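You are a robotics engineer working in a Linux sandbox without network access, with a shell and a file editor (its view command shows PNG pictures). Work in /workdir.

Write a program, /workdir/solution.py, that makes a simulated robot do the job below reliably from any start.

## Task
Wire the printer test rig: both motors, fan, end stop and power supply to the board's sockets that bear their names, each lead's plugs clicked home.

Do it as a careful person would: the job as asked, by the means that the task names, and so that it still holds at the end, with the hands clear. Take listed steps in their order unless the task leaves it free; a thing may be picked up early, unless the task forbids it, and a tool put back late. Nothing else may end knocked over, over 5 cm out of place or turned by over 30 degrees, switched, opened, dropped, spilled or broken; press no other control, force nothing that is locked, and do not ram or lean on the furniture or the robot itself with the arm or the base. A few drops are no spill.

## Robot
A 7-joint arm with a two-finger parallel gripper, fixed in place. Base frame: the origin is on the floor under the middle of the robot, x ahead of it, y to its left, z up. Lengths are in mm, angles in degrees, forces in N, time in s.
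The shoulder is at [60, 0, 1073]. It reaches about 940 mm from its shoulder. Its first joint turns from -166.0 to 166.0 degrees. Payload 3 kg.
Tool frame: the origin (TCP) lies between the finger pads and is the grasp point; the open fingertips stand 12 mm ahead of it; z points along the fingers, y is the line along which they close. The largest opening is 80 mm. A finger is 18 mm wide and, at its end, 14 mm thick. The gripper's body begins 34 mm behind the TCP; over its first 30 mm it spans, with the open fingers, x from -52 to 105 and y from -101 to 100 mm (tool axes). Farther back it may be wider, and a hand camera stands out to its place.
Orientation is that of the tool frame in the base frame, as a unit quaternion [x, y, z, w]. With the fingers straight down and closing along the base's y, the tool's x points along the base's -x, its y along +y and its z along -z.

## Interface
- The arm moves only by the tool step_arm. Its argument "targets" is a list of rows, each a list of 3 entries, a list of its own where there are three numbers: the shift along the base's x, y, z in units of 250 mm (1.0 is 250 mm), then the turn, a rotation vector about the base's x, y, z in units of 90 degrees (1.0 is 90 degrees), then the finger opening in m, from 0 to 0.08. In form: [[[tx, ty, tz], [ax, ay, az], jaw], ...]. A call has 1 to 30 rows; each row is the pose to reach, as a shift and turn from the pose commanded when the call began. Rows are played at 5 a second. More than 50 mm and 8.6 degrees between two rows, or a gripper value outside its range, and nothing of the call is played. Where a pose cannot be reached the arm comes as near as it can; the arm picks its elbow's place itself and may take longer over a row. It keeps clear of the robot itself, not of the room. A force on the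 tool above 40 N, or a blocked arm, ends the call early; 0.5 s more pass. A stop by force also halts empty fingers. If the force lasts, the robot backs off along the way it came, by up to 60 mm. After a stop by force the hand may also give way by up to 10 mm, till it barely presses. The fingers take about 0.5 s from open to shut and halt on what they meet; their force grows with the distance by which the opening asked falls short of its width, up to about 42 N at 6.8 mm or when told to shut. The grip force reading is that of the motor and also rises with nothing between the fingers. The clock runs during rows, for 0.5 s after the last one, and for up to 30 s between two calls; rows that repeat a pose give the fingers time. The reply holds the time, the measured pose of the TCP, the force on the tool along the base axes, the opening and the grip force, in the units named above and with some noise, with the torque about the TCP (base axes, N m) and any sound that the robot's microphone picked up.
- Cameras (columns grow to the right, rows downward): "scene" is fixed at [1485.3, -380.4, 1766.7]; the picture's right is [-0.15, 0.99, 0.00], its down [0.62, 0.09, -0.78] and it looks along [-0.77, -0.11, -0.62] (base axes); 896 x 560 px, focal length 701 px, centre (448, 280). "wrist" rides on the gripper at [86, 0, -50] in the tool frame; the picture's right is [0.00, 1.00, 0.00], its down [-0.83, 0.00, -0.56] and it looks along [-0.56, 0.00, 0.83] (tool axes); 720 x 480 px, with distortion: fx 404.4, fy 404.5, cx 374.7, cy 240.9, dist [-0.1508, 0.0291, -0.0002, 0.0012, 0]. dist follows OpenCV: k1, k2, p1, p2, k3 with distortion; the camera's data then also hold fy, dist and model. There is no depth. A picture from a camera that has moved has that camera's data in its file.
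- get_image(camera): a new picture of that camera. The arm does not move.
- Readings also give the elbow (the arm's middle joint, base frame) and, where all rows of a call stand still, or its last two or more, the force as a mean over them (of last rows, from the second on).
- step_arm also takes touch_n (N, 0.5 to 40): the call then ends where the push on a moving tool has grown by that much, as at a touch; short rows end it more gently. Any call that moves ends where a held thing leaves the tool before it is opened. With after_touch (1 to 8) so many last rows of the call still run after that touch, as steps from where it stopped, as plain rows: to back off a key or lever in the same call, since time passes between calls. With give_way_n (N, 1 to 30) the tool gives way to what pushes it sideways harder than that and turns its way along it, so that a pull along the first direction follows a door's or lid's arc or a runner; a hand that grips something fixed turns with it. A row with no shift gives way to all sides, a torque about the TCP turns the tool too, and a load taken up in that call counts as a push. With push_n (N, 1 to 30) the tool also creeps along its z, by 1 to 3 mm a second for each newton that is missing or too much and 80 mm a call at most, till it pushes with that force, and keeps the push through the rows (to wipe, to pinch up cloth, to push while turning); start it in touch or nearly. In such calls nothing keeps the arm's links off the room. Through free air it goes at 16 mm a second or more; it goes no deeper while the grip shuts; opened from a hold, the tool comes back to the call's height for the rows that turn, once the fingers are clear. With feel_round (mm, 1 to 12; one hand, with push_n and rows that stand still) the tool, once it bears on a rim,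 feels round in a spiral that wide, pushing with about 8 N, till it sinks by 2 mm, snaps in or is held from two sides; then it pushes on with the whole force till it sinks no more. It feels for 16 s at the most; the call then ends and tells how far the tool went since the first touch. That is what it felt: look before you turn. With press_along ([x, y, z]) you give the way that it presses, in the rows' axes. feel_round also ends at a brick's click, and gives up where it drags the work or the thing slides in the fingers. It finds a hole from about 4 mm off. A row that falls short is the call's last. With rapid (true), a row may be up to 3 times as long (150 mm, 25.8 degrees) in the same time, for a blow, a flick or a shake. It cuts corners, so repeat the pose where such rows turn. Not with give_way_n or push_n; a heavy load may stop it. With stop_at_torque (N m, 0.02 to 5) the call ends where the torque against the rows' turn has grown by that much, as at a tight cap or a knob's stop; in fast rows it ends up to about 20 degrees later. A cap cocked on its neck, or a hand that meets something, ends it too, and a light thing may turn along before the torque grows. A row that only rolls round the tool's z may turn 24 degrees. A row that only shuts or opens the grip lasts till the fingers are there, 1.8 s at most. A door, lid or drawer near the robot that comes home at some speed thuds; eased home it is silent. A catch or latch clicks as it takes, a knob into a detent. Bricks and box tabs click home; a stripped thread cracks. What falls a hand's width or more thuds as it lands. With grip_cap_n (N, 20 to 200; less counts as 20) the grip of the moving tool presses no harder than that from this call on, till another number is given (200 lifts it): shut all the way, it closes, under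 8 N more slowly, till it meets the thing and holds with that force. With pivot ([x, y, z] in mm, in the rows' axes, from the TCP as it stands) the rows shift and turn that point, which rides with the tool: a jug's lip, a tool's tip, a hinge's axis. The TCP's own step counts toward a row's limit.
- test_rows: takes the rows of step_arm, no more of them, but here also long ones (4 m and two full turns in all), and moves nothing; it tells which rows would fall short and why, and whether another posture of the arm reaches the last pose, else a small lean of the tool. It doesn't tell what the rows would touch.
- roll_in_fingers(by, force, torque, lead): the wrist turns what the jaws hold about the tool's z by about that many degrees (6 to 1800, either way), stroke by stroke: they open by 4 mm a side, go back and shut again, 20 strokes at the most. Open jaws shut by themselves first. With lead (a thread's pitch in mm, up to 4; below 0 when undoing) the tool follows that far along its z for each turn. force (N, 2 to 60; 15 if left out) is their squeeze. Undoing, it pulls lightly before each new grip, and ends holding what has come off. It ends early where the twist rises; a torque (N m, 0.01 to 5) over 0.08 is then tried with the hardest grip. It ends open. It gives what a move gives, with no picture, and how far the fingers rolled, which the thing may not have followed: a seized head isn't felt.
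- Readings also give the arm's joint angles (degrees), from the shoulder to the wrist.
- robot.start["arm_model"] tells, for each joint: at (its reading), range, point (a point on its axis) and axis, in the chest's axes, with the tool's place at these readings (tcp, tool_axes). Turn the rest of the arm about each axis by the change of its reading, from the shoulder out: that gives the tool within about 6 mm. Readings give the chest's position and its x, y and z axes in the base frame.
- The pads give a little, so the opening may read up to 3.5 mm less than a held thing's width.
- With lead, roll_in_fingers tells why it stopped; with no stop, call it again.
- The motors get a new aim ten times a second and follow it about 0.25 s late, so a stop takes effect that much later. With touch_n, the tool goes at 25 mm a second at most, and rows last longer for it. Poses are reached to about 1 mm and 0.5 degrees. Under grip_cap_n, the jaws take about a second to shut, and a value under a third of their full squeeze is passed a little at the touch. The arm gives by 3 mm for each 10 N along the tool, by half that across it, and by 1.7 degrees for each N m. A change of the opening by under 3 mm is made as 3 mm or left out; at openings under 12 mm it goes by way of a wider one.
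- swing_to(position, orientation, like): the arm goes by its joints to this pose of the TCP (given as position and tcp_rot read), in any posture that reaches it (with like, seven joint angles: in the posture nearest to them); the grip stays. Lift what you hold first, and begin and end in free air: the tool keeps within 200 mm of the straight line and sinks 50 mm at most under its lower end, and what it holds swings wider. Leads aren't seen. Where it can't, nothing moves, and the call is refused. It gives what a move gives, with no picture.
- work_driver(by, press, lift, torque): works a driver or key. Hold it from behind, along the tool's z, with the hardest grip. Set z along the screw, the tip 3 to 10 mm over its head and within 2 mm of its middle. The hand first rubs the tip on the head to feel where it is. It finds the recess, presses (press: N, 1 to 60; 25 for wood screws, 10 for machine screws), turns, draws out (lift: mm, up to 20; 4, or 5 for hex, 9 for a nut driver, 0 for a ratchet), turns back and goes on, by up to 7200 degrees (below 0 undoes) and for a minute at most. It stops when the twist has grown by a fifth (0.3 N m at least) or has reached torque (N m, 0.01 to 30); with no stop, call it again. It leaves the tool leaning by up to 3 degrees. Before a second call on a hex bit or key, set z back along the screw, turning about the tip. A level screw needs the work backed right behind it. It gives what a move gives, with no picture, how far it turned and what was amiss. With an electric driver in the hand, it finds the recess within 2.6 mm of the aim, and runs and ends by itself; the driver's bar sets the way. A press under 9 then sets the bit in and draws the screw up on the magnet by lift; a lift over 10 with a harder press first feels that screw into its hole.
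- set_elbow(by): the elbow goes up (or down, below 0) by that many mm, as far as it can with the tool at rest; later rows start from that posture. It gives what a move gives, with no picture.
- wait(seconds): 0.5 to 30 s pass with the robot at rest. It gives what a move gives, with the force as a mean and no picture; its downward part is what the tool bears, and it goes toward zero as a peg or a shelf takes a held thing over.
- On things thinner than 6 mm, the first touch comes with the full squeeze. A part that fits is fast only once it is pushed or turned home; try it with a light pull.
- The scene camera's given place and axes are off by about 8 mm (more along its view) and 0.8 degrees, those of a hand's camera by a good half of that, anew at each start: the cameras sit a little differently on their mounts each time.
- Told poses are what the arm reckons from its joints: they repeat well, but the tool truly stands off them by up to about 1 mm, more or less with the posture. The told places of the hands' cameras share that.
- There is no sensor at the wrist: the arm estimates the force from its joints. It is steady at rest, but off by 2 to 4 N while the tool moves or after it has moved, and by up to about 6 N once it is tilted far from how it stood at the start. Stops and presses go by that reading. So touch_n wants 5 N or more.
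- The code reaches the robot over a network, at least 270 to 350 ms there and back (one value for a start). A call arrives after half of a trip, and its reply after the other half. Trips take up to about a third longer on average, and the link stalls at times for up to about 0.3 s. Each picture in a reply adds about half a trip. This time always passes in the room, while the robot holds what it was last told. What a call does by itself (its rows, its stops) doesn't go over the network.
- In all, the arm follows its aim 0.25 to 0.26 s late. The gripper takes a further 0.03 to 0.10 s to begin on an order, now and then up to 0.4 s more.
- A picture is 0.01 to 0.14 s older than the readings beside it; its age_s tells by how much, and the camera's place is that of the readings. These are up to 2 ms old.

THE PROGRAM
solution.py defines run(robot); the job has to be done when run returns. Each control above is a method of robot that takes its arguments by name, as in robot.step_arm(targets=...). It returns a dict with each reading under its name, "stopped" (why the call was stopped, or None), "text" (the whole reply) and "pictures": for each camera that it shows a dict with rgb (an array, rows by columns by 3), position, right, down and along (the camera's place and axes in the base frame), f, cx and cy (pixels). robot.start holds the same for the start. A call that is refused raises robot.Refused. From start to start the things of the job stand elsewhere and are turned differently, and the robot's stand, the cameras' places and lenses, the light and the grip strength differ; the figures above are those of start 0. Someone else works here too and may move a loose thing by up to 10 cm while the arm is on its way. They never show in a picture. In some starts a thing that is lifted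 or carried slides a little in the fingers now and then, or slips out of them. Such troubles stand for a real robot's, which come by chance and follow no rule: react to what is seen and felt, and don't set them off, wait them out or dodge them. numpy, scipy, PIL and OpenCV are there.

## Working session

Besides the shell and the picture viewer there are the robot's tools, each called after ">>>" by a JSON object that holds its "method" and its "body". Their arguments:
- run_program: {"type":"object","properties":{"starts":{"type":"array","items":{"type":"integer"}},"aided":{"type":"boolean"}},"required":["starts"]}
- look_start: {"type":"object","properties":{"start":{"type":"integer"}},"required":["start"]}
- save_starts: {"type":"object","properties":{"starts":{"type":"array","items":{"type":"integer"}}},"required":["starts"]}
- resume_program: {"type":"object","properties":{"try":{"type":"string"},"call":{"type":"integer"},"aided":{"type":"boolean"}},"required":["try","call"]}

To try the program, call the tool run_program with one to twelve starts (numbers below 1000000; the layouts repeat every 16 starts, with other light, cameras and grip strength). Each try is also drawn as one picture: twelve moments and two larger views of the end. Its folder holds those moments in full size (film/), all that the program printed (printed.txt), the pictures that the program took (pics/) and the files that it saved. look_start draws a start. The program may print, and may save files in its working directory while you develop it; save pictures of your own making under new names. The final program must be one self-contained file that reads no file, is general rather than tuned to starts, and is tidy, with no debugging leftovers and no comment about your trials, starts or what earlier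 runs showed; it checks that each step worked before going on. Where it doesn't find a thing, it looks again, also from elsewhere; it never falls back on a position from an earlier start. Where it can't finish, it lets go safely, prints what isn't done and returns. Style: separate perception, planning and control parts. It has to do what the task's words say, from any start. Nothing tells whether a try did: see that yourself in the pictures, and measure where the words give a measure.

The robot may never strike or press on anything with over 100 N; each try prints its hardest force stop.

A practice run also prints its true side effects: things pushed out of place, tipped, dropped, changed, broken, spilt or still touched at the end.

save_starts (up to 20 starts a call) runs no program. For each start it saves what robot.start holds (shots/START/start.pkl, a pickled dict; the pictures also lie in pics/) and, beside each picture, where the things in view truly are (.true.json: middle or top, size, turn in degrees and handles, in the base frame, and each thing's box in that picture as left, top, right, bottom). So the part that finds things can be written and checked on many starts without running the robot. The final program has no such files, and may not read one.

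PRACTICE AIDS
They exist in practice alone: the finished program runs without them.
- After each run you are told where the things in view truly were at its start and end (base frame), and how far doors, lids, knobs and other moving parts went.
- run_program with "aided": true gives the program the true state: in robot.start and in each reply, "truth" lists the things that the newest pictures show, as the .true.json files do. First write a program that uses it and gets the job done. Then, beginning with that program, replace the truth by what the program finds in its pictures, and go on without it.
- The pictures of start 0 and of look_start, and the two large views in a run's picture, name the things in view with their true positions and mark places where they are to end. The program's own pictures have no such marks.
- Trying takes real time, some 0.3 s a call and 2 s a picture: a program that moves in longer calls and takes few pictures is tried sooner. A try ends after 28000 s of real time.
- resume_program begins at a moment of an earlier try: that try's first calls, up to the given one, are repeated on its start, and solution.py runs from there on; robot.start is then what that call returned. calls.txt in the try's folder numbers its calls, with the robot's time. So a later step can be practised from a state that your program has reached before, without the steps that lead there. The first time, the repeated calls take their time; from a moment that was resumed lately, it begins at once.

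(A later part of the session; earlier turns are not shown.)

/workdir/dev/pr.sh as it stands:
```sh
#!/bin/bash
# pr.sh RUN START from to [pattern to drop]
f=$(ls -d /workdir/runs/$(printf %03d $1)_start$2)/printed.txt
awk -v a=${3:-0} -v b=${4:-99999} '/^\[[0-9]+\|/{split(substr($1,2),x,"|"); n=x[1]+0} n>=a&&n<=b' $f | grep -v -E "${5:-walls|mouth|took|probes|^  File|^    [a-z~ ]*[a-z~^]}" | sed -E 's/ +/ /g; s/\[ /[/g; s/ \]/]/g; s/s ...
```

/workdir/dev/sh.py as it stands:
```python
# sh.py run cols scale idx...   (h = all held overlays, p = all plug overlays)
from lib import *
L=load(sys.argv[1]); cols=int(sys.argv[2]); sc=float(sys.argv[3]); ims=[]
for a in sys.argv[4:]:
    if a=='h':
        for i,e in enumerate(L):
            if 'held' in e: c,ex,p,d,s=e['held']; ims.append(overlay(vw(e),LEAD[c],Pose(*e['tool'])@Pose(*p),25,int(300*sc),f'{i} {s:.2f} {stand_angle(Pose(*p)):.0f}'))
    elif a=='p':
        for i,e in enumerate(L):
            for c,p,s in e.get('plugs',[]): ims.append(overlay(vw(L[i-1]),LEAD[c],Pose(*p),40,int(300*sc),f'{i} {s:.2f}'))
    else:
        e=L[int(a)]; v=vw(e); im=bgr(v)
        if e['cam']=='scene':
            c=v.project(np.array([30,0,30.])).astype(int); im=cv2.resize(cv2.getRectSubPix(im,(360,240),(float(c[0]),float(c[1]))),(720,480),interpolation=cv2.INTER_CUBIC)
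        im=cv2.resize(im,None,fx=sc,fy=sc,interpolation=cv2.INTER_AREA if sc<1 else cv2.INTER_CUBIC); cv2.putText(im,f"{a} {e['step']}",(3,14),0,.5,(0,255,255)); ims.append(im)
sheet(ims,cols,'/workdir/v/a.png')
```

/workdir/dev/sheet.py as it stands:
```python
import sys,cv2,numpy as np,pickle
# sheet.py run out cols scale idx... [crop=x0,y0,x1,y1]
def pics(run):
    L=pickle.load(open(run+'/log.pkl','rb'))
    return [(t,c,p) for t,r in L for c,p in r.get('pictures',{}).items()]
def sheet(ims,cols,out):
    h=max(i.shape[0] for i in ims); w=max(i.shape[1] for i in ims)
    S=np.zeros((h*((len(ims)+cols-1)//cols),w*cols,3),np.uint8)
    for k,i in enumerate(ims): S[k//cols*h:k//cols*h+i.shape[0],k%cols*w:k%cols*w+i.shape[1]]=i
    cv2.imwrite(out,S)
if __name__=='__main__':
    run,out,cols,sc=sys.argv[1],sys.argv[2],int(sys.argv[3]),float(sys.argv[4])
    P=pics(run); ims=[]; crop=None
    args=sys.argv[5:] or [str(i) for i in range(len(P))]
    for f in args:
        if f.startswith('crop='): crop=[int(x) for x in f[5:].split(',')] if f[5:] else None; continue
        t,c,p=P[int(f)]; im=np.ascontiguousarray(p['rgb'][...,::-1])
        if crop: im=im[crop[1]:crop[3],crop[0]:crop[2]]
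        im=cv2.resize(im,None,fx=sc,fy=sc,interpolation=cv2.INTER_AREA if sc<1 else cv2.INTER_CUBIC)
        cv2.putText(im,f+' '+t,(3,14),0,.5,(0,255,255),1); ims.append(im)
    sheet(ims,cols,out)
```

```bash
cd /workdir; dev/pr.sh 27 7 0 420 'mouth|^  File|^    [a-z~ ]*[a-z~^]'
```

```text
[0|0] find_rig red 
 rig [613.2 -54.4 879.6] -0.16 mount [6.6 -0.8 5.] [-0.36, -0.29, 0.35] [0.9599999785423279, 0.9900000095367432, 1.059999942779541
[10|17] pick red board FAN
 #7 plug [-33.2 257.8 6.] dir 175 dip -2 roll 1 sc 0.94 err [0.2 0.6 0.3] 2
 #7 plug [-29.4 305.5 6.1] dir 176 dip -2 roll 0 sc 0.94 err [1.2 0.3 0.4] 2
 grasp [-4.6 -0. 0.] [-30.2 257.6 13.] open 28 w 16.0 cost 1.9 others 22
 grasp [-4.3 -10. 0.] [-25. 305.2 14.3] open 28 w 16.0 cost 1.8 others 47
 took w 15.3 f 23.0 off [-0.3 -0.2 -0.4]
 #9 held [3.5 1.3 6.7] 91 sc 0.73 w 15.3 exp [2.7 6.7] 91 true [3. 0.3 5.8] [91, 89]
[23|39] stand_up red board FAN
 walls [(2.5, [19.0, 142.0, 50.0], 90), (2.5, [56.0, 164.0, 41.0], 90)]
 #10 held [-3.8 1.2 9.9] 26 sc 0.80 w 15.3 exp [-0.9 11.3] 17 true [-3.3 0.9 9.6] [24, 18]
[28|53] insert red board FAN
 #11 held [-3.3 1.2 10.] 29 sc 0.87 w 15.3 exp [-3.8 9.9] 26 true [-3.6 -0.1 9.8] [28, 24]
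 probes [5.7, 6.7, 6.9] -> [0. 0.] hand [0.1 29.4 -0.1]
 push 6.1/7 5.2/11 3.9/11 3.2/13 0.3/10 True grip 22.7
[44|91] pick red FAN
 #14 plug [92.3 114.7 47.5] dir 98 dip 3 roll 6 sc 0.92 err [-0.2 0.5 -0.3] 4
 grasp [-82.4 -0. 0.] [92.7 111.7 54.] open 30 w 16.0 cost 9.7 others 2508
 took w 15.3 f 22.2 off [-0.6 -0.1 -0.6]
 #16 held [4.1 1.5 5.4] 86 sc 0.74 w 15.3 exp [3.1 6.4] 84 true [2.7 0.5 6.1] [85, 95]
[57|112] stand_up red FAN
 walls [(0.2, [63.0, -94.0, 24.0], 90), (1.3, [-1.0, -118.0, 24.0], 90)]
 #17 held [-1.9 1.2 9.1] 38 sc 0.90 w 15.3 exp [0.8 9.3] 21 true [-1.5 1.2 8.9] [39, 11]
[63|130] stand_up red FAN
 walls [(0.2, [63.0, -94.0, 24.0], 90), (1.3, [-1.0, -118.0, 24.0], 90)]
 #18 held [-3.6 1.2 9.4] 27 sc 0.82 w 15.3 exp [-3.3 9.6] 21 true [-3.2 1. 8.7] [27, 23]
[68|138] insert red FAN
 #19 held [0.1 1.4 8.1] 32 sc 0.63 w 15.3 exp [-3.6 9.4] 27 true [-3.2 -0.2 9.2] [27, 27]
 probes [6.3, 6.5, 6.4, 6.4, 5.5] -> [-4. -0.] hand [0.1 32.2 0.1]
 push 5.5/6 4.8/11 3.5/11 3.1/13 1.2/12 0.5/12 True grip 22.7
[85|175] pick green board Y MOTOR
 #22 plug [89.4 323.1 5.4] dir 154 dip 0 roll 0 sc 0.92 err [1. 0.7 -0.4] 0
 #22 plug [110.2 366.4 5.3] dir 154 dip 0 roll 9 sc 0.91 err [1.1 0.9 -0.4] 1
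 grasp [-26.2 -0. 0.] [92. 321.8 13.] open 28 w 16.0 cost 1.5 others 178
 grasp [-26.5 -0. 0.] [112.9 365. 13.] open 31 w 16.0 cost 2.0 others 269
 took w 15.3 f 22.8 off [-0. -0. 0.]
 #24 held [3.9 1.5 6.4] 93 sc 0.70 w 15.3 exp [3. 7.8] 90 true [3.1 0.2 6.6] [91, 89]
[98|195] stand_up green board Y MOTOR
 walls [(3.2, [56.0, 164.0, 41.0], 90), (3.9, [19.0, 142.0, 50.0], 90)]
 #25 held [-5.8 1. 10.9] 25 sc 0.56 w 15.3 exp [-0.8 11.2] 13 true [-3.2 1.6 8.8] [19, 15]
 #25 held [-4.1 1.3 4.9] -63 sc 0.56 w 15.3 exp [-0.8 11.2] -90 true [-3.2 1.6 8.8] [19, 15]
 #25 held [-3.8 1.3 4.8] -63 sc 0.60 w 15.3 exp [-0.8 11.2] -30 true [-3.2 1.6 8.8] [19, 15]
 #25 held [-3.8 1.1 9.4] 21 sc 0.61 w 15.3 exp [-0.8 11.2] 30 true [-3.2 1.6 8.8] [19, 15]
 #25 held [-3.9 1.3 4.8] 117 sc 0.60 w 15.3 exp [-0.8 11.2] 90 true [-3.2 1.6 8.8] [19, 15]
[103|209] stand_up green board Y MOTOR
 walls [(0.0, [56.0, 164.0, 41.0], 90), (0.8, [19.0, 142.0, 50.0], 90)]
 #26 held [-5.2 1.1 9.] 4 sc 0.62 w 15.3 exp [-7. 10.8] 13 true [-4.5 1.4 8.5] [29, 5]
[108|221] insert green board Y MOTOR
 #27 held [-5. 1.2 8.9] 5 sc 0.77 w 15.3 exp [-5.2 9.] 4 true [-4.9 0.3 7.7] [5, 3]
 probes [5.5, 5.8, 6.8] -> [1. -0.] hand [-0.2 5. -0.1]
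 push 5.3/8 4.5/10 3.5/13 3.1/14 1.1/8 True grip 23.3
[124|258] pick green Y MOTOR
 #30 plug [85.4 94.7 49.4] dir 88 dip 17 roll 10 sc 0.91 err [-0. 0.6 -0.5] 4
 grasp [-82.4 16. -0.] [85.1 93.6 56.3] open 33 w 16.0 cost 4.1 others 1834
 took w 15.3 f 22.8 off [-0.4 0.2 0.2]
 #32 held [5.1 1.5 3.1] 104 sc 0.71 w 15.3 exp [2.7 7.1] 88 true [4.3 0.3 5.4] [88, 124]
[137|277] stand_up green Y MOTOR
 walls []
Y motor lead: the plug can not be stood up as it is held
[138|280] put_down green 
[144|292] pick green Y MOTOR
 #35 plug [59.4 131.2 47.6] dir 139 dip 7 roll 1 sc 0.93 err [0.6 -0. -1.2] 2
 grasp [-41.1 -0. 0.] [61.6 129.2 54.2] open 28 w 16.0 cost 9.5 others 3346
 took w 15.6 f 23.1 off [-0.7 0.4 -0.]
 #37 held [2.6 1.4 6.1] 81 sc 0.62 w 15.6 exp [2.2 6.7] 82 true [2.9 0.3 5.6] [81, 99]
[157|312] stand_up green Y MOTOR
 walls [(0.2, [83.0, -28.0, 60.0], 90), (2.3, [-1.0, -118.0, 24.0], 90)]
 #38 held [-5.1 0.7 13.] 28 sc 0.42 w 15.3 exp [-0.5 9.1] 21 true [-4.5 1.1 11.6] [30, 20]
 #38 held [-5.8 1.3 8.3] -62 sc 0.44 w 15.3 exp [-0.5 9.1] -90 true [-4.5 1.1 11.6] [30, 20]
 #38 held [-5.8 1.3 8.3] -62 sc 0.44 w 15.3 exp [-0.5 9.1] -30 true [-4.5 1.1 11.6] [30, 20]
 #38 held [-5. 0.7 13.] 28 sc 0.40 w 15.3 exp [-0.5 9.1] 30 true [-4.5 1.1 11.6] [30, 20]
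 #38 held [-6. 1.3 8.4] 118 sc 0.46 w 15.3 exp [-0.5 9.1] 90 true [-4.5 1.1 11.6] [30, 20]
[162|329] insert green Y MOTOR
 #39 held [-2.6 1. 11.1] 20 sc 0.47 w 15.3 exp [-5.1 13.] 28 true [-4.8 -0.4 11.8] [35, 21]
 #39 held [-4.8 0.9 13.6] -93 sc 0.36 w 15.3 exp [-5.1 13.] -90 true [-4.8 -0.4 11.8] [35, 21]
 #39 held [-3.8 0.8 24.] -34 sc 0.61 w 15.3 exp [-5.1 13.] -30 true [-4.8 -0.4 11.8] [35, 21]
 #39 held [-4.8 0.9 12.8] 24 sc 0.37 w 15.3 exp [-5.1 13.] 30 true [-4.8 -0.4 11.8] [35, 21]
 #39 held [-6.9 0.8 13.5] 91 sc 0.43 w 15.3 exp [-5.1 13.] 90 true [-4.8 -0.4 11.8] [35, 21]
Y motor lead: the plug can not go in as it is held
[165|343] put_down green 
[171|356] pick green Y MOTOR
 #42 plug [70.7 68.9 18.3] dir -143 dip 9 roll 82 sc 0.91 err [2. 0.8 -1.5] 107
 grasp None
Y motor lead: no plug can be gripped where it lies, so it is laid anew
[177|363] unplug green board Y MOTOR
 took w 15.6 f 22.7 off [-0.4 -0.1 0.1]
 [181] [-3.5 32.7 67.4] F [-0.3 -2. -0.6] w 15.6 22.9 pop
 #43 held [-2.6 1. 8.] 14 sc 0.71 w 15.6 exp [-1.4 8.2] 13 true [-1.5 0.5 6.7] [14, 12]
[182|384] insert green board Y MOTOR
 #44 held [-1.6 1.1 7.7] 25 sc 0.67 w 15.6 exp [-2.6 8.] 14 true [-1.1 0.4 6.4] [14, 12]
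 probes [6.0, 6.2, 5.1] -> [-2. 0.] hand [-0.1 25.2 -0.2]
 push 5.2/6 4.1/13 4.0/14 3.2/12 3.0/16 2.6/15 -0.1/7 True grip 23.0
[200|426] pick green Y MOTOR
 #47 none; truth [array([28. , 74.6, 23.7]), array([-2.2, 33.4, 37.2])]
 #50 plug [28.7 75.6 23.8] dir -168 dip -1 roll 79 sc 0.91 err [0.7 1. 0.1] 1
 grasp [11.9 -0. 8.] [32.1 74.2 38.1] open 18 w 11.0 cost 15.7 others 553
 took w 9.9 f 23.2 off [0.5 0. 0.3]
 #52 held [6.8 0.9 16.1] 83 sc 0.62 w 9.9 exp [3.5 14.6] 91 true [7.8 -0.1 14.5] [85, 89]
[219|455] stand_up green Y MOTOR
 walls [(0.2, [83.0, -28.0, 60.0], 90), (1.7, [0.0, -56.0, 25.0], 90)]
 #53 held [-2.8 1.1 18.5] 35 sc 0.62 w 10.2 exp [-3.4 19.4] 21 true [-1. 1.3 17.2] [25, 25]
[224|469] stand_up green Y MOTOR
 walls [(0.2, [83.0, -28.0, 60.0], 90), (1.7, [0.0, -24.0, 25.0], 90)]
 #54 held [-7.5 1.1 19.9] 15 sc 0.63 w 9.9 exp [-5.4 18.7] 21 true [-5.9 1. 18.7] [25, 25]
[229|477] insert green Y MOTOR
Y motor lead: the plug can not go in as it is held
[230|480] put_down green 
[236|494] pick green Y MOTOR
 #57 plug [62.1 115.9 49.] dir -150 dip -1 roll 76 sc 0.92 err [1.2 0.1 -1.7] 2
 grasp [30.1 -0. 8.] [65.3 116.4 57.1] open 25 w 11.0 cost 14.7 others 3003
 took w 10.5 f 23.1 off [-0.8 0.3 0.3]
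 #59 held [3.8 1.1 7.1] 90 sc 0.51 w 10.5 exp [2.5 7.4] 91 true [4.1 1. 6.7] [90, 90]
 #59 held [2.7 1.2 9.] -88 sc 0.39 w 10.5 exp [2.5 7.4] -90 true [4.1 1. 6.7] [90, 90]
 #59 held [2.8 0.9 8.6] -24 sc 0.33 w 10.5 exp [2.5 7.4] -30 true [4.1 1. 6.7] [90, 90]
 #59 held [-0.9 0.8 9.5] 40 sc 0.35 w 10.5 exp [2.5 7.4] 30 true [4.1 1. 6.7] [90, 90]
 #59 held [2.8 1.2 7.9] 87 sc 0.49 w 10.5 exp [2.5 7.4] 90 true [4.1 1. 6.7] [90, 90]
[249|516] stand_up green Y MOTOR
 walls [(0.2, [83.0, -28.0, 60.0], 90), (2.3, [-1.0, -118.0, 24.0], 90)]
 #60 held [2. 0.9 8.8] -14 sc 0.46 w 10.5 exp [-1. 10.8] 21 true [3.9 0.3 6.9] [24, 26]
 #60 held [3.3 1.2 7.2] -91 sc 0.76 w 10.5 exp [-1. 10.8] -90 true [3.9 0.3 6.9] [24, 26]
 #60 held [3.3 1. 8.3] -20 sc 0.50 w 10.5 exp [-1. 10.8] -30 true [3.9 0.3 6.9] [24, 26]
 #60 held [3.2 1.2 8.4] 69 sc 0.47 w 10.5 exp [-1. 10.8] 30 true [3.9 0.3 6.9] [24, 26]
 #60 held [2.9 1.2 7.4] 89 sc 0.66 w 10.5 exp [-1. 10.8] 90 true [3.9 0.3 6.9] [24, 26]
[254|533] insert green Y MOTOR
Y motor lead: the plug can not go in as it is held
[255|539] put_down green 
[261|553] pick green Y MOTOR
 #63 plug [55.4 110.3 49.6] dir -142 dip -1 roll 79 sc 0.93 err [0.5 0.4 -1.1] 2
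 grasp [37.7 -0. 0.] [57.7 112.1 55.9] open 27 w 11.0 cost 14.4 others 2473
 took w 10.5 f 23.2 off [-1. -0.2 0.4]
 #65 held [3.6 1.4 6.1] 91 sc 0.64 w 10.5 exp [2. 6.6] 91 true [4. 1. 5.2] [96, 85]
[274|577] stand_up green Y MOTOR
 walls [(0.2, [83.0, -28.0, 60.0], 90), (2.3, [-1.0, -118.0, 24.0], 90)]
 #66 held [0.3 1.2 9.1] -16 sc 0.47 w 10.5 exp [-0.7 9.9] 21 true [4.1 0. 5.3] [28, 22]
 #66 held [2.4 1.2 7.8] -101 sc 0.49 w 10.5 exp [-0.7 9.9] -90 true [4.1 0. 5.3] [28, 22]
 #66 held [4.7 1.2 6.6] -27 sc 0.49 w 10.5 exp [-0.7 9.9] -30 true [4.1 0. 5.3] [28, 22]
 #66 held [2.7 1.2 7.9] 70 sc 0.56 w 10.5 exp [-0.7 9.9] 30 true [4.1 0. 5.3] [28, 22]
 #66 held [3.7 1.3 7.1] 79 sc 0.62 w 10.5 exp [-0.7 9.9] 90 true [4.1 0. 5.3] [28, 22]
[279|591] stand_up green Y MOTOR
 walls [(0.2, [83.0, -28.0, 60.0], 90), (2.3, [-1.0, -118.0, 24.0], 90)]
 #67 held [5.6 1.3 6.6] -5 sc 0.49 w 10.5 exp [-0.5 10.2] 21 true [3.7 0.8 5.5] [26, 25]
 #67 held [3.2 1.2 13.9] -55 sc 0.66 w 10.5 exp [-0.5 10.2] -90 true [3.7 0.8 5.5] [26, 25]
 #67 held [4.7 1.2 6.5] -27 sc 0.52 w 10.5 exp [-0.5 10.2] -30 true [3.7 0.8 5.5] [26, 25]
 #67 held [2.3 1.1 8.1] 70 sc 0.57 w 10.5 exp [-0.5 10.2] 30 true [3.7 0.8 5.5] [26, 25]
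 #67 held [3.8 1.3 7.] 79 sc 0.62 w 10.5 exp [-0.5 10.2] 90 true [3.7 0.8 5.5] [26, 25]
[284|605] insert green Y MOTOR
 #68 held [5.4 1.1 12.7] -55 sc 0.63 w 10.5 exp [3.2 13.9] -55 true [4.2 1. 5.] [125, 125]
 probes [3.7, 3.4] -> None hand [-89.9 -54.6 0.1]
 #69 held [4.6 1.2 5.4] -87 sc 0.72 w 10.5 exp [5.4 12.7] -55 true [3.8 0.6 5.6] [125, 125]
[291|627] insert green Y MOTOR
Y motor lead: the plug can not go in as it is held
[292|629] put_down green 
[299|646] pick green Y MOTOR
 #72 plug [54. 53.7 18.4] dir -133 dip -1 roll 54 sc 0.88 err [0.7 1.6 -0.3] 175
 grasp None
Y motor lead: no plug can be gripped where it lies, so it is laid anew
[305|654] unplug green board Y MOTOR
 took w 15.3 f 23.1 off [-0.8 -0.4 1.4]
 [309] [-3.6 34.1 68.2] F [0.2 -0.6 -0.3] w 15.3 22.9 pop
 #73 held [0.5 1.2 6.4] 11 sc 0.59 w 15.3 exp [-1.5 9.5] 13 true [-0.8 0.7 6.3] [16, 10]
[310|670] insert green board Y MOTOR
 #74 held [-0.1 1.2 7.2] 16 sc 0.68 w 15.3 exp [0.5 6.4] 11 true [-1.2 0.8 6.8] [12, 10]
 probes [6.6, 6.7, 5.9] -> [-2. -0.] hand [0.2 15.7 -0.4]
 push 5.9/5 5.4/13 5.4/13 3.9/11 2.9/13 0.1/7 True grip 23.2
[327|709] pick green Y MOTOR
 #77 plug [24.6 76. 26.3] dir 173 dip -18 roll 74 sc 0.90 err [0.3 0.2 -0.3] 118
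 grasp None
Y motor lead: no plug can be gripped where it lies, so it is laid anew
[333|714] unplug green board Y MOTOR
 took w 15.3 f 22.3 off [-0.6 -0.4 0.8]
 [337] [-3.8 33.6 68.5] F [0.5 -1.1 -0.7] w 15.3 23.3 pop
 #78 held [0.4 1.1 7.4] 15 sc 0.67 w 15.3 exp [-1.5 8.9] 13 true [-1.6 -0. 7.7] [15, 11]
[338|734] insert green board Y MOTOR
 #79 held [-0.3 1.2 8.] 16 sc 0.56 w 15.6 exp [0.4 7.4] 15 true [-1.9 0. 8.8] [17, 13]
 #79 held [-3.2 1.1 5.7] -63 sc 0.57 w 15.6 exp [0.4 7.4] -90 true [-1.9 0. 8.8] [17, 13]
 #79 held [-1.1 0.9 10.2] -15 sc 0.54 w 15.6 exp [0.4 7.4] -30 true [-1.9 0. 8.8] [17, 13]
 #79 held [-0.4 1.2 8.] 16 sc 0.54 w 15.6 exp [0.4 7.4] 30 true [-1.9 0. 8.8] [17, 13]
 #79 held [0.6 0.9 7.8] 90 sc 0.52 w 15.6 exp [0.4 7.4] 90 true [-1.9 0. 8.8] [17, 13]
 probes [7.2, 7.2, 6.1] -> [-2. -0.] hand [0.2 16.2 -0.2]
 push 6.0/6 4.7/10 4.3/12 3.9/12 0.5/8 True grip 22.8
[354|772] pick green Y MOTOR
 #82 none; truth [array([41.4, 72.9, 23.5]), array([-1.3, 32.4, 36.2])]
 #85 none; truth [array([41.4, 72.9, 23.5]), array([-1.3, 32.4, 36.2])]
Y motor lead: no loose plug was found, so it is laid anew
[366|786] unplug green board Y MOTOR
 took w 15.6 f 23.0 off [-0.6 -0.3 1.2]
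 [370] [-3.9 33.4 68.2] F [-0.8 -1.3 0.] w 15.6 23.0 pop
 #86 held [-1.6 0.9 10.8] 23 sc 0.49 w 15.6 exp [-1.4 9.3] 13 true [0.5 0.1 8.4] [18, 8]
 #86 held [-1.7 1. 9.1] -93 sc 0.29 w 15.6 exp [-1.4 9.3] -90 true [0.5 0.1 8.4] [18, 8]
 #86 held [-2.4 0.8 20.] -48 sc 0.59 w 15.6 exp [-1.4 9.3] -30 true [0.5 0.1 8.4] [18, 8]
 #86 held [-5.2 0.9 11.] 45 sc 0.44 w 15.6 exp [-1.4 9.3] 30 true [0.5 0.1 8.4] [18, 8]
 #86 held [-3.3 0.9 11.2] 93 sc 0.44 w 15.6 exp [-1.4 9.3] 90 true [0.5 0.1 8.4] [18, 8]
[371|796] insert green board Y MOTOR
 #87 held [0.2 1.1 9.2] 16 sc 0.66 w 15.3 exp [-1.6 10.8] 23 true [0.1 1. 8.5] [37, 9]
 probes [5.7, 6.7, 5.7] -> [-1. 0.] hand [-0.1 16.1 0.]
 push 5.7/6 5.0/10 5.0/13 3.8/12 2.9/13 -0.2/9 True grip 22.8
[388|837] pick green Y MOTOR
 #90 plug [35.9 75.3 25.8] dir 158 dip -21 roll 63 sc 0.84 err [-2.6 0.4 -0.6] 105
 grasp [-52.1 -20. -16.] [44.7 72.9 38.1] open 28 w 11.0 cost 25.8 others 814
Y motor lead: no plug can be gripped where it lies, so it is laid anew
[394|843] unplug green board Y MOTOR
 took w 15.6 f 23.1 off [-0.4 -0.4 1.1]
 [398] [-3.7 33.7 68.1] F [-0.2 -2.3 -0.1] w 15.6 23.3 pop
 #91 held [0.6 1.1 7.7] 15 sc 0.71 w 15.6 exp [-1.2 9.1] 13 true [-1.3 -0. 8.9] [15, 11]
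[399|855] insert green board Y MOTOR
 #92 held [0.3 1.3 8.5] 21 sc 0.71 w 15.3 exp [0.6 7.7] 15 true [-0.8 0.3 9.3] [22, 8]
 probes [6.4, 7.4, 5.8] -> [-2. -0.] hand [0.1 21.4 -0.2]
 push 5.9/6 5.4/11 5.3/16 4.0/10 2.3/11 0.6/10 True grip 22.6
[416|892] pick green Y MOTOR
 #95 none; truth [array([43.4, 70.9, 22.5]), array([0.7, 32.4, 36.2])]
 #98 none; truth [array([43.4, 70.9, 22.5]), array([0.7, 32.4, 36.2])]
Y motor lead: no loose plug was found, so it is laid anew
```

```bash
cd /workdir; python3 dev/sh.py 27.7 3 0.7 24 25 32 38 39 86; cat dev/lib.py; cat dev/heldset.py dev/t12.py dev/t13.py
```

```text
import sys,os,glob,json,pickle,time
sys.path.insert(0,'/workdir/dev')
DBG={}
for _f in sorted(glob.glob('/workdir/src/*.py')): exec(compile(open(_f).read(),_f,'exec'))
from sheet import sheet,pics
np.set_printoptions(precision=2,suppress=True,linewidth=200)
def bgr(v): return np.ascontiguousarray(np.clip(v.rgb,0,255).astype(np.uint8)[...,::-1])
def overlay(v,lead,pose,half=30,size=200,txt=''):
    m=PlugModel(lead); c=v.project(pose(PLUG_MIDDLE)); h=half*v.scale(pose(PLUG_MIDDLE)); k=size/(2*h)
    M=np.array([[k,0,size/2-k*c[0]],[0,k,size/2-k*c[1]]]); im=cv2.warpAffine(bgr(v),M,(size,size),flags=cv2.INTER_CUBIC)
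    for b in (PLUG_BODY,nose_box(lead)):
        q=v.project(pose(corners(b)))@M[:,:2].T+M[:,2]
        for i in range(8):
            for j in (1,2,4):
                if not i&j: cv2.line(im,tuple(np.int32(q[i]*16)),tuple(np.int32(q[i|j]*16)),(255,255,0),1,cv2.LINE_AA,4)
    cv2.putText(im,txt,(2,12),0,.4,(0,255,255)); return im
def load(run):
    a,_,b=str(run).partition('.'); run=sorted(glob.glob(f'/workdir/runs/{int(a):03d}_start'+(b or '*')))[0]; L=pickle.load(open(run+'/log.pkl','rb'))
    return L
def vw(e):
    p=dict(e['pic']); p['rgb']=cv2.imdecode(p['rgb'],1)
    if e['cam']=='scene': return View(p,Pose(*e['frame']))
    v=View(p,Pose(*e['frame']),Pose(*e['mount']),e['gains']); v.add_hand(Pose(*e['tool']),e['width']); return v
LEAD={l.colour:l for l in LEADS}
from lib import *
def samples(first=13):
    out=[]
    for d in sorted(glob.glob('/workdir/runs/*/log.pkl')):
        n=int(d.split('/')[-2][:3])
        if n<first: continue
        L=pickle.load(open(d,'rb')); W=[e for e in L if e['cam']=='wrist']
        eyes=[(Pose(*e['frame'])@Pose(*e['tool'])).inv@vw(e).told for e in W[:40]]
        eye=Pose(Rotation.from_matrix([e.R for e in eyes]).mean().as_matrix(),np.mean([e.p for e in eyes],0))
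        for i,e in enumerate(L):
            if 'held' not in e or not e['truth']: continue
            c,ex,p,doubt,sc=e['held']; F=Pose(*e['frame']); T=F.inv@vw(e).told@eye.inv; best=None
            e=dict(e,tool=(T.R,T.p))
            for t in e['truth']:
                if t['name']==c+' plug':
                    m=T.inv(F.inv(np.array(t['centre'])+[0,0,.3]))
                    if norm(m)<25: best=(m,t)
            if not best: continue
            m,t=best; y=np.radians(t['yaw']); ti=np.radians(t['tilt']); bs=[]
            for sg in (1,-1):
                a=T.R.T@F.R.T@np.array([sg*np.sin(y)*np.sin(ti),-sg*np.cos(y)*np.sin(ti),-np.cos(ti)]); a*=np.sign(a@[.7,0,.7]); bs.append(np.degrees(np.arctan2(a[0],a[2])))
            out.append(dict(name=d.split('/')[-2][1:].replace('_start','.')+f'#{i}',e=e,c=c,ex=ex,got=p,doubt=doubt,sc=sc,m=m,bs=bs,t=t))
    return out
def err(s,P,guess=3):
    b=stand_angle(P); tb=min(s['bs'],key=lambda x:abs(x-b-guess)); a=np.array([np.sin(np.radians(tb)),0,np.cos(np.radians(tb))])
    m=s['m']-a*.5; d=m-P(PLUG_MIDDLE); ray=np.array([.83,0,-.56]); tip=m+17*a-P([0,0,7])
    return np.array([d@ray,d@[.56,0,.83],d[1],tb-b,tip@[a[2],0,-a[0]],tip@a,tb])
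if __name__=='__main__':
    S=[s for s in samples() if s['e']['width']>14.5]
    for s in S:
        r=find_held(vw(s['e']),LEAD[s['c']],Pose(*s['ex']),s['e']['width'],s['doubt']); s['got']=(r.pose.R,r.pose.p); s['sc']=r.score
    pickle.dump(S,open('/workdir/dev/held.pkl','wb'))
    for lo,hi in ((-10,45),(45,105)):
        for c in LEAD:
            E=np.array([err(s,Pose(*s['got'])) for s in S if s['c']==c and lo<stand_angle(Pose(*s['got']))<hi and s['sc']>.5])
            if len(E): print(lo,c,len(E),'median',np.median(E,0),'sd',E.std(0))
    print(S[-1]['t'])
from heldset import *
import multiprocessing as mp
cv2.setNumThreads(1)
S=pickle.load(open('/workdir/dev/held.pkl','rb'))
def one(s):
    r=find_held(vw(s['e']),LEAD[s['c']],Pose(*s['ex']),s['e']['width'],s['doubt']); return (r.pose.R,r.pose.p),r.score
def report(S,res,show=True):
    E=np.array([err(s,Pose(*r[0])) for s,r in zip(S,res)]); up=E[:,6]<45
    for name,m in (('up',up),('flat',~up)):
        med=np.median(E[m],0); print(name,m.sum(),'median',med,'mad',1.48*np.median(abs(E[m]-med),0))
        bad=[i for i in np.where(m)[0] if abs(E[i,3]-med[3])>7.5 or abs(E[i,4]-med[4])>2.5 or abs(E[i,5]-med[5])>2]
        print(' bad',len(bad))
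        if show:
            for i in bad: print('  ',i,S[i]['name'],S[i]['c'],S[i]['e']['step'],f"sc {res[i][1]:.2f} d {S[i]['doubt']} ex {stand_angle(Pose(*S[i]['ex'])):.0f} got {stand_angle(Pose(*res[i][0])):.0f}",np.round(S[i]['bs']),E[i,[0,1,4,5]].round(1))
if __name__=='__main__':
    if sys.argv[1:]==['old']: res=[(s['got'],s['sc']) for s in S]
    else:
        with mp.Pool(2) as p: res=p.map(one,S)
        pickle.dump(res,open('/workdir/dev/heldres.pkl','wb'))
    report(S,res)
from heldset import *
S=pickle.load(open('/workdir/dev/held.pkl','rb')); ims=[]
res=pickle.load(open('/workdir/dev/heldres.pkl','rb')) if sys.argv[1]=='n' else [(s['got'],s['sc']) for s in S]
for i in map(int,sys.argv[2:]):
    s=S[i]; v=vw(s['e']); k=4; P=Pose(*res[i][0]); c=v.project(v.tool(P([0,0,-9.]))); x0,y0=int(c[0]-48),int(c[1]-85)
    raw=cv2.resize((255*(bgr(v)[y0:y0+170,x0:x0+96]/255.)**0.7).astype(np.uint8),None,fx=k,fy=k,interpolation=cv2.INTER_CUBIC); im=raw.copy()
    hp=HeldPlug(v,LEAD[s['c']],P,s['e']['width'],1); o=hp.outline(P); q=hp.shown(o.points,o)
    for u in (q-[x0,y0]+.5)*k-.5: cv2.circle(im,tuple(np.int32(u*16)),20,(255,0,255),-1,cv2.LINE_AA,4)
    cv2.putText(im,f"{i} {stand_angle(P):.0f} {np.round(s['bs'])}",(3,14),0,.5,(0,255,255)); ims.append(im)
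sheet(ims,len(ims),'/workdir/v/b.png')
```

View /workdir/v/a.png

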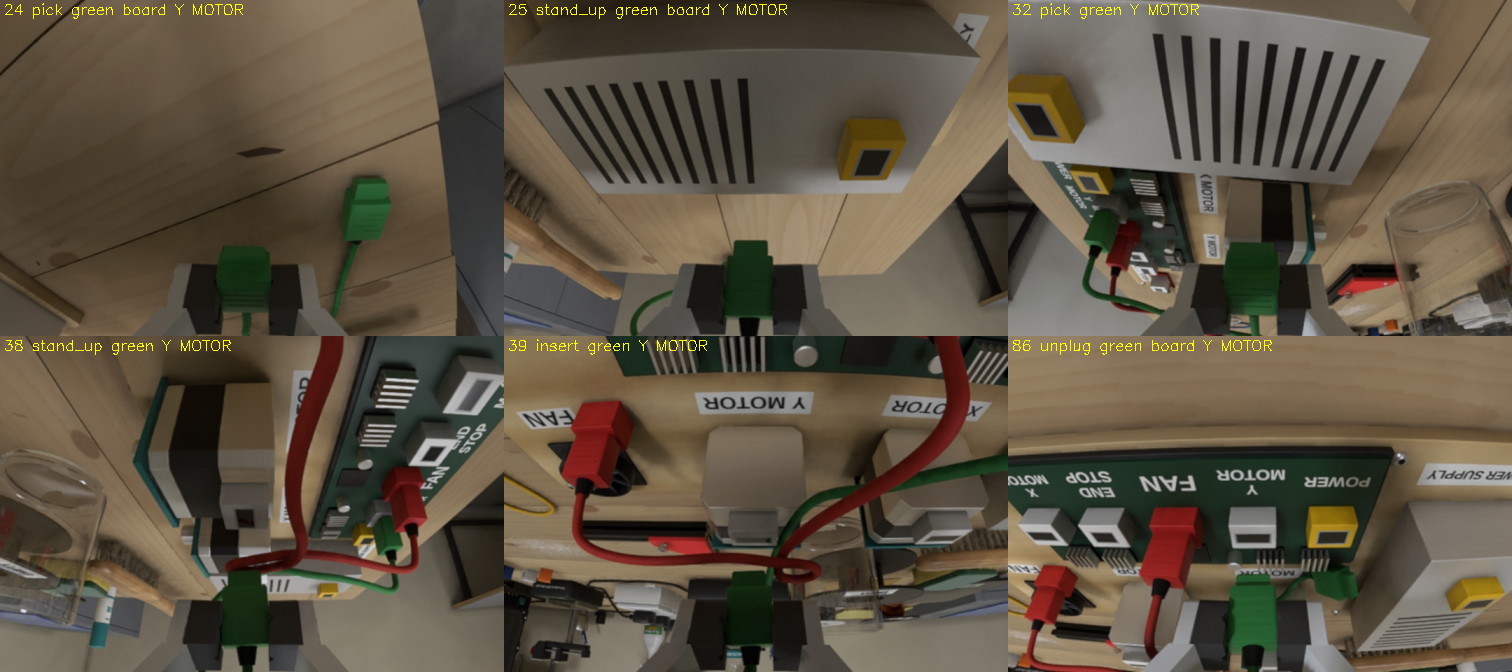

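```bash
cd /workdir; ls -ld --time-style=full-iso runs/02[0-7]* | awk '{print $7,$9}'; dev/pr.sh 27 0 0 330 'mouth|took|walls|^  File|^    [a-z~ ]*[a-z~^]' | grep -v -E 'exp \[[^]]*\] (-90|-30|30|90) true'
```

```text
19:54:04.019103982 runs/020_start1
19:54:27.067104955 runs/020_start4
20:00:55.587121342 runs/021_start4
20:01:35.271123015 runs/022_start4
20:02:37.827125654 runs/023_start7
20:03:34.883128060 runs/024_start4
20:04:15.823129787 runs/025_start7
20:12:06.843149654 runs/026_start1
20:41:24.931223807 runs/027_start0
20:34:30.795206340 runs/027_start14
20:33:14.335203115 runs/027_start7
[0|0] find_rig red 
 rig [500.5 -365. 879.8] -45.05 mount [-0.2 1. 3.6] [-0.15, -0.48, 0.14] [1.0, 1.0099999904632568, 0.9900000095367432]
[10|18] pick red board FAN
 #7 plug [13.4 204.8 5.7] dir -168 dip -1 roll 1 sc 0.94 err [-1.4 0.7 0.2] 1
 #7 plug [1.7 250.9 6.6] dir -166 dip 2 roll 4 sc 0.93 err [-1.1 0.8 0.] 1
 grasp [22.1 -10. -0.] [17.8 206. 14.3] open 25 w 16.0 cost 3.8 others 50
 grasp [14.3 -0. 0.] [4.6 251.6 13.] open 29 w 16.0 cost 1.6 others 202
 #9 held [4. 1. 8.4] 83 sc 0.80 w 15.2 exp [3.1 9.4] 81 true [2.7 0.1 8.6] [81, 79]
[23|40] stand_up red board FAN
 #10 held [-2.3 0.9 10.] 22 sc 0.71 w 15.2 exp [-0.9 12.6] 17 true [-2.7 0.3 9.5] [21, 21]
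[28|53] insert red board FAN
 #11 held [-2.2 0.9 10.3] 24 sc 0.86 w 15.2 exp [-2.3 10.] 22 true [-3.8 -0.5 11.2] [23, 19]
 probes [5.8, 6.9, 6.8] -> [0. 0.] hand [-0.2 24.1 0.1]
 push 5.9/6 4.9/11 4.2/12 3.9/11 3.6/13 0.7/12 True grip 27.8
[45|92] pick red FAN
 #14 plug [91. 98. 48.7] dir 96 dip 7 roll 5 sc 0.92 err [-2. -0.2 0.] 3
 grasp [-84.1 -0. 8.] [90.2 94.9 57.4] open 32 w 16.0 cost 5.9 others 1773
 #16 held [4.5 0.9 8.1] 81 sc 0.49 w 15.5 exp [2.7 9.6] 81 true [2.4 1.7 9.] [81, 99]
[58|115] stand_up red FAN
 #17 held [-2.1 0.9 10.2] 24 sc 0.74 w 15.5 exp [-0.3 12.3] 17 true [-1.7 0.5 10.2] [22, 20]
[64|135] insert red FAN
 #18 held [-1.6 0.8 10.] 22 sc 0.83 w 15.5 exp [-2.1 10.2] 24 true [-3.3 0.1 10.4] [26, 22]
 probes [6.3, 7.2, 6.0] -> [-1. 0.] hand [-0.3 22.3 0.2]
 push 5.7/7 5.4/10 4.3/11 3.8/12 1.5/10 0.7/14 True grip 26.0
[79|167] pick green board Y MOTOR
 #21 plug [34.3 241.7 7.4] dir 122 dip 14 roll 1 sc 0.94 err [-0.3 -0.2 -0.2] 152
 #21 plug [69. 265. 5.7] dir 127 dip 4 roll 1 sc 0.93 err [-0.2 -0.3 -0.9] 173
 grasp [-57.8 -0. 0.] [35.8 239.3 14.5] open 28 w 16.0 cost 1.5 others 590
 grasp [-53. -0. 0.] [70.8 262.6 13.] open 28 w 16.0 cost 1.5 others 519
 #23 held [1.7 0.9 6.7] 76 sc 0.77 w 15.2 exp [2. 7.3] 75 true [1.1 1.1 6.] [104, 76]
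[92|188] stand_up green board Y MOTOR
 #24 held [-2. 0.9 9.6] 32 sc 0.87 w 15.2 exp [-1.6 9.3] 17 true [-2. 0.3 9.1] [9, 33]
[97|202] stand_up green board Y MOTOR
 #25 held [-3.4 0.8 10.7] 24 sc 0.70 w 15.2 exp [-3.3 10.] 17 true [-2.9 -0.5 10.2] [20, 22]
[102|211] insert green board Y MOTOR
 #26 held [-1.2 0.9 11.2] 23 sc 0.86 w 15.2 exp [-3.4 10.7] 24 true [-2.5 -0.6 10.6] [21, 27]
 probes [5.5, 5.7, 6.7] -> [1. 0.] hand [0.1 22.9 -0.1]
 push 5.5/7 5.2/11 5.1/13 3.5/11 3.0/13 0.1/10 True grip 27.1
[119|250] pick green Y MOTOR
 #29 plug [84.7 132.4 46.4] dir 106 dip -1 roll 3 sc 0.93 err [-1. -0.7 -0.2] 178
 #29 plug [-0.2 37.4 39.2] dir 84 dip -46 roll 82 sc 0.83 err [-2.6 5.2 3.2] 135
 grasp [-73.9 -0. 0.] [85.6 129.5 54.] open 29 w 16.0 cost 9.7 others 2280
 grasp [74.2 16. 0.] [-0.9 33.7 43.1] open 25 w 11.0 cost 32.9 others 1448
 #31 held [2.3 0.9 5.8] 91 sc 0.46 w 15.2 exp [2.5 7.7] 89 true [1.8 1.2 6.3] [89, 91]
[132|275] stand_up green Y MOTOR
 #32 held [-2. 0.8 8.5] 44 sc 0.56 w 15.2 exp [-0.9 9.4] 21 true [-1.4 0.3 7.8] [4, 46]
[138|295] stand_up green Y MOTOR
 #33 held [-2.5 0.9 9.3] 32 sc 0.59 w 15.2 exp [-3.6 9.] 21 true [-2.1 0.3 9.1] [16, 34]
[143|306] insert green Y MOTOR
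 #34 held [-2.3 0.8 9.3] 36 sc 0.60 w 15.2 exp [-2.5 9.3] 32 true [-4.8 -0.3 10.1] [27, 37]
 probes [5.7, 5.6, 6.8] -> [1. -0.] hand [-0.1 36.4 0.1]
 push 5.8/5 5.2/11 5.1/12 3.6/10 3.2/12 0.2/10 True grip 26.2
[158|338] pick yellow board POWER
 #37 none; truth [array([99.4, -239.3, 5.5]), array([90.3, -286.7, 5.5])]
 #40 plug [99.2 -238.8 4.6] dir 168 dip 0 roll 3 sc 0.91 err [-0.2 0.5 -0.9] 1
 #40 plug [89.3 -285.9 5.3] dir 169 dip 0 roll 5 sc 0.89 err [-1. 0.8 -0.2] 0
 grasp [-11.7 -0. 0.] [102.2 -239.4 13.] open 29 w 16.0 cost 1.6 others 58
 grasp [-21. -0. 0.] [92.2 -286.5 13.] open 32 w 16.0 cost 5.8 others 213
 #42 held [3. 0.9 6.6] 90 sc 0.89 w 15.2 exp [2.9 7.9] 89 true [1.2 -0.6 6.3] [90, 90]
[177|367] stand_up yellow board POWER
 #43 held [-3.8 0.9 8.9] 27 sc 0.73 w 15.2 exp [-1.1 10.8] 17 true [-2.9 -0.2 7.7] [24, 18]
[182|381] insert yellow board POWER
 #44 held [-3.5 0.8 8.8] 29 sc 0.74 w 15.2 exp [-3.8 8.9] 27 true [-5.5 0.2 9.8] [29, 25]
 probes [5.6, 5.8, 6.8] -> [1. -0.] hand [-0.2 28.5 0.1]
 push 5.7/8 5.3/12 5.3/13 3.9/10 3.3/14 0.5/10 True grip 28.6
[199|421] pick yellow POWER SUPPLY
 #47 plug [27.8 189.9 24.8] dir 113 dip 27 roll 57 sc 0.91 err [-0.6 -0.4 -1.] 121
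 #47 plug [1.7 65.8 36.4] dir -54 dip 16 roll 18 sc 0.78 err [-1.6 0.3 0.4] 79
 grasp [-77.1 -0. -24.] [31.3 188.1 31.9] open 25 w 11.0 cost 8.3 others 128
 grasp [136.2 -0. 8.] [0.6 68.7 43.5] open 31 w 16.0 cost 11.0 others 3710
power lead: the fingers did not close squarely on the plug
[214|451] pick yellow POWER SUPPLY
 #51 plug [27.7 189.9 25.] dir 112 dip 29 roll 4 sc 0.91 err [-0.7 -0.4 -0.8] 119
 grasp [-68.3 -0. 0.] [28.6 187.5 32.8] open 29 w 16.0 cost 1.6 others 94
 #53 held [2.8 0.8 7.3] 54 sc 0.75 w 15.2 exp [2.6 7.3] 60 true [1.4 1.1 7.7] [122, 58]
[227|472] stand_up yellow POWER SUPPLY
 #54 held [0.2 0.9 10.2] 31 sc 0.82 w 15.2 exp [0.6 8.8] 21 true [0.2 0.2 9.4] [20, 30]
[233|489] insert yellow POWER SUPPLY
 #55 held [0.1 0.8 10.8] 28 sc 0.76 w 15.2 exp [0.2 10.2] 31 true [-2.6 -0. 11.3] [26, 36]
 probes [5.9, 7.1, 7.2] -> [0. 0.] hand [-0. 27.6 -0.3]
 push 6.1/7 5.6/10 4.4/11 3.8/12 2.6/12 0.4/11 True grip 26.3
[248|522] pick blue board X MOTOR
 #58 plug [1.7 -436.9 5.8] dir 165 dip -1 roll 5 sc 0.89 err [-1. 1.2 0.3] 1
 #58 plug [-10.2 -483.5 5.5] dir 165 dip -1 roll 4 sc 0.88 err [-1. 0.6 -0.] 1
 grasp [-14.6 -0. 0.] [4.7 -437.7 13.] open 30 w 16.0 cost 1.8 others 176
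 grasp [-14.8 -0. 0.] [-7.3 -484.3 13.] open 29 w 16.0 cost 1.9 others 48
[261|543] stand_up blue board X MOTOR
 #61 held [-4.6 0.9 9.5] 28 sc 0.74 w 15.2 exp [-2.2 11.] 17 true [-3.9 0.1 8.8] [26, 16]
[268|565] insert blue board X MOTOR
 #62 held [-4.1 0.9 9.3] 28 sc 0.80 w 15.2 exp [-4.6 9.5] 28 true [-6.7 -0. 9.6] [29, 27]
 probes [5.9, 6.8, 6.8] -> [0. 0.] hand [0.4 27.8 -0.1]
 push 5.8/7 5.6/10 5.2/14 3.6/12 3.2/13 0.1/9 True grip 30.7
[285|604] pick blue X MOTOR
 #65 plug [55.9 -205.5 8.3] dir -108 dip 17 roll 17 sc 0.93 err [-0.7 0.8 -0.4] 3
 grasp [81.7 -0. 8.] [57.9 -203. 17.] open 31 w 16.0 cost 3.0 others 33
 #67 held [4. 1.1 7.5] 68 sc 0.61 w 15.5 exp [2.7 7.8] 69 true [4.6 -0.3 7.] [69, 110]
[298|623] stand_up blue X MOTOR
 #68 held [1.1 0.9 9.4] 37 sc 0.84 w 15.2 exp [1.2 10.1] 25 true [1. 0.2 9.] [37, 21]
[303|636] stand_up blue X MOTOR
 #69 held [0.5 0.9 9.5] 32 sc 0.84 w 15.2 exp [0.1 9.9] 25 true [0.6 -0.1 9.3] [32, 26]
[308|643] insert blue X MOTOR
 #70 held [0.1 0.9 9.7] 31 sc 0.78 w 15.2 exp [0.5 9.5] 32 true [-1.9 0.1 10.4] [33, 31]
 probes [6.2, 6.0, 7.1] -> [1. 0.] hand [0. 30.7 0.]
 push 6.1/6 5.6/10 5.3/12 3.8/12 3.4/13 0.4/10 True grip 41.8
[324|678] pick white board END STOP
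 #73 plug [-17.9 -323.4 6.9] dir -151 dip 1 roll 1 sc 0.92 err [-1.4 0.6 1.3] 1
 #73 plug [5.5 -365.3 6.6] dir -149 dip 2 roll 6 sc 0.92 err [-1.4 0.4 1.1] 2
 grasp [29.5 -0. 0.] [-15.3 -321.9 13.2] open 28 w 16.0 cost 1.5 others 257
 grasp [30.5 -0. 0.] [8. -363.7 13.] open 30 w 16.0 cost 1.7 others 229
 #75 held [2.3 1. 5.9] 93 sc 0.89 w 15.2 exp [2. 6.1] 89 true [0.4 -0.1 6.1] [91, 89]
```

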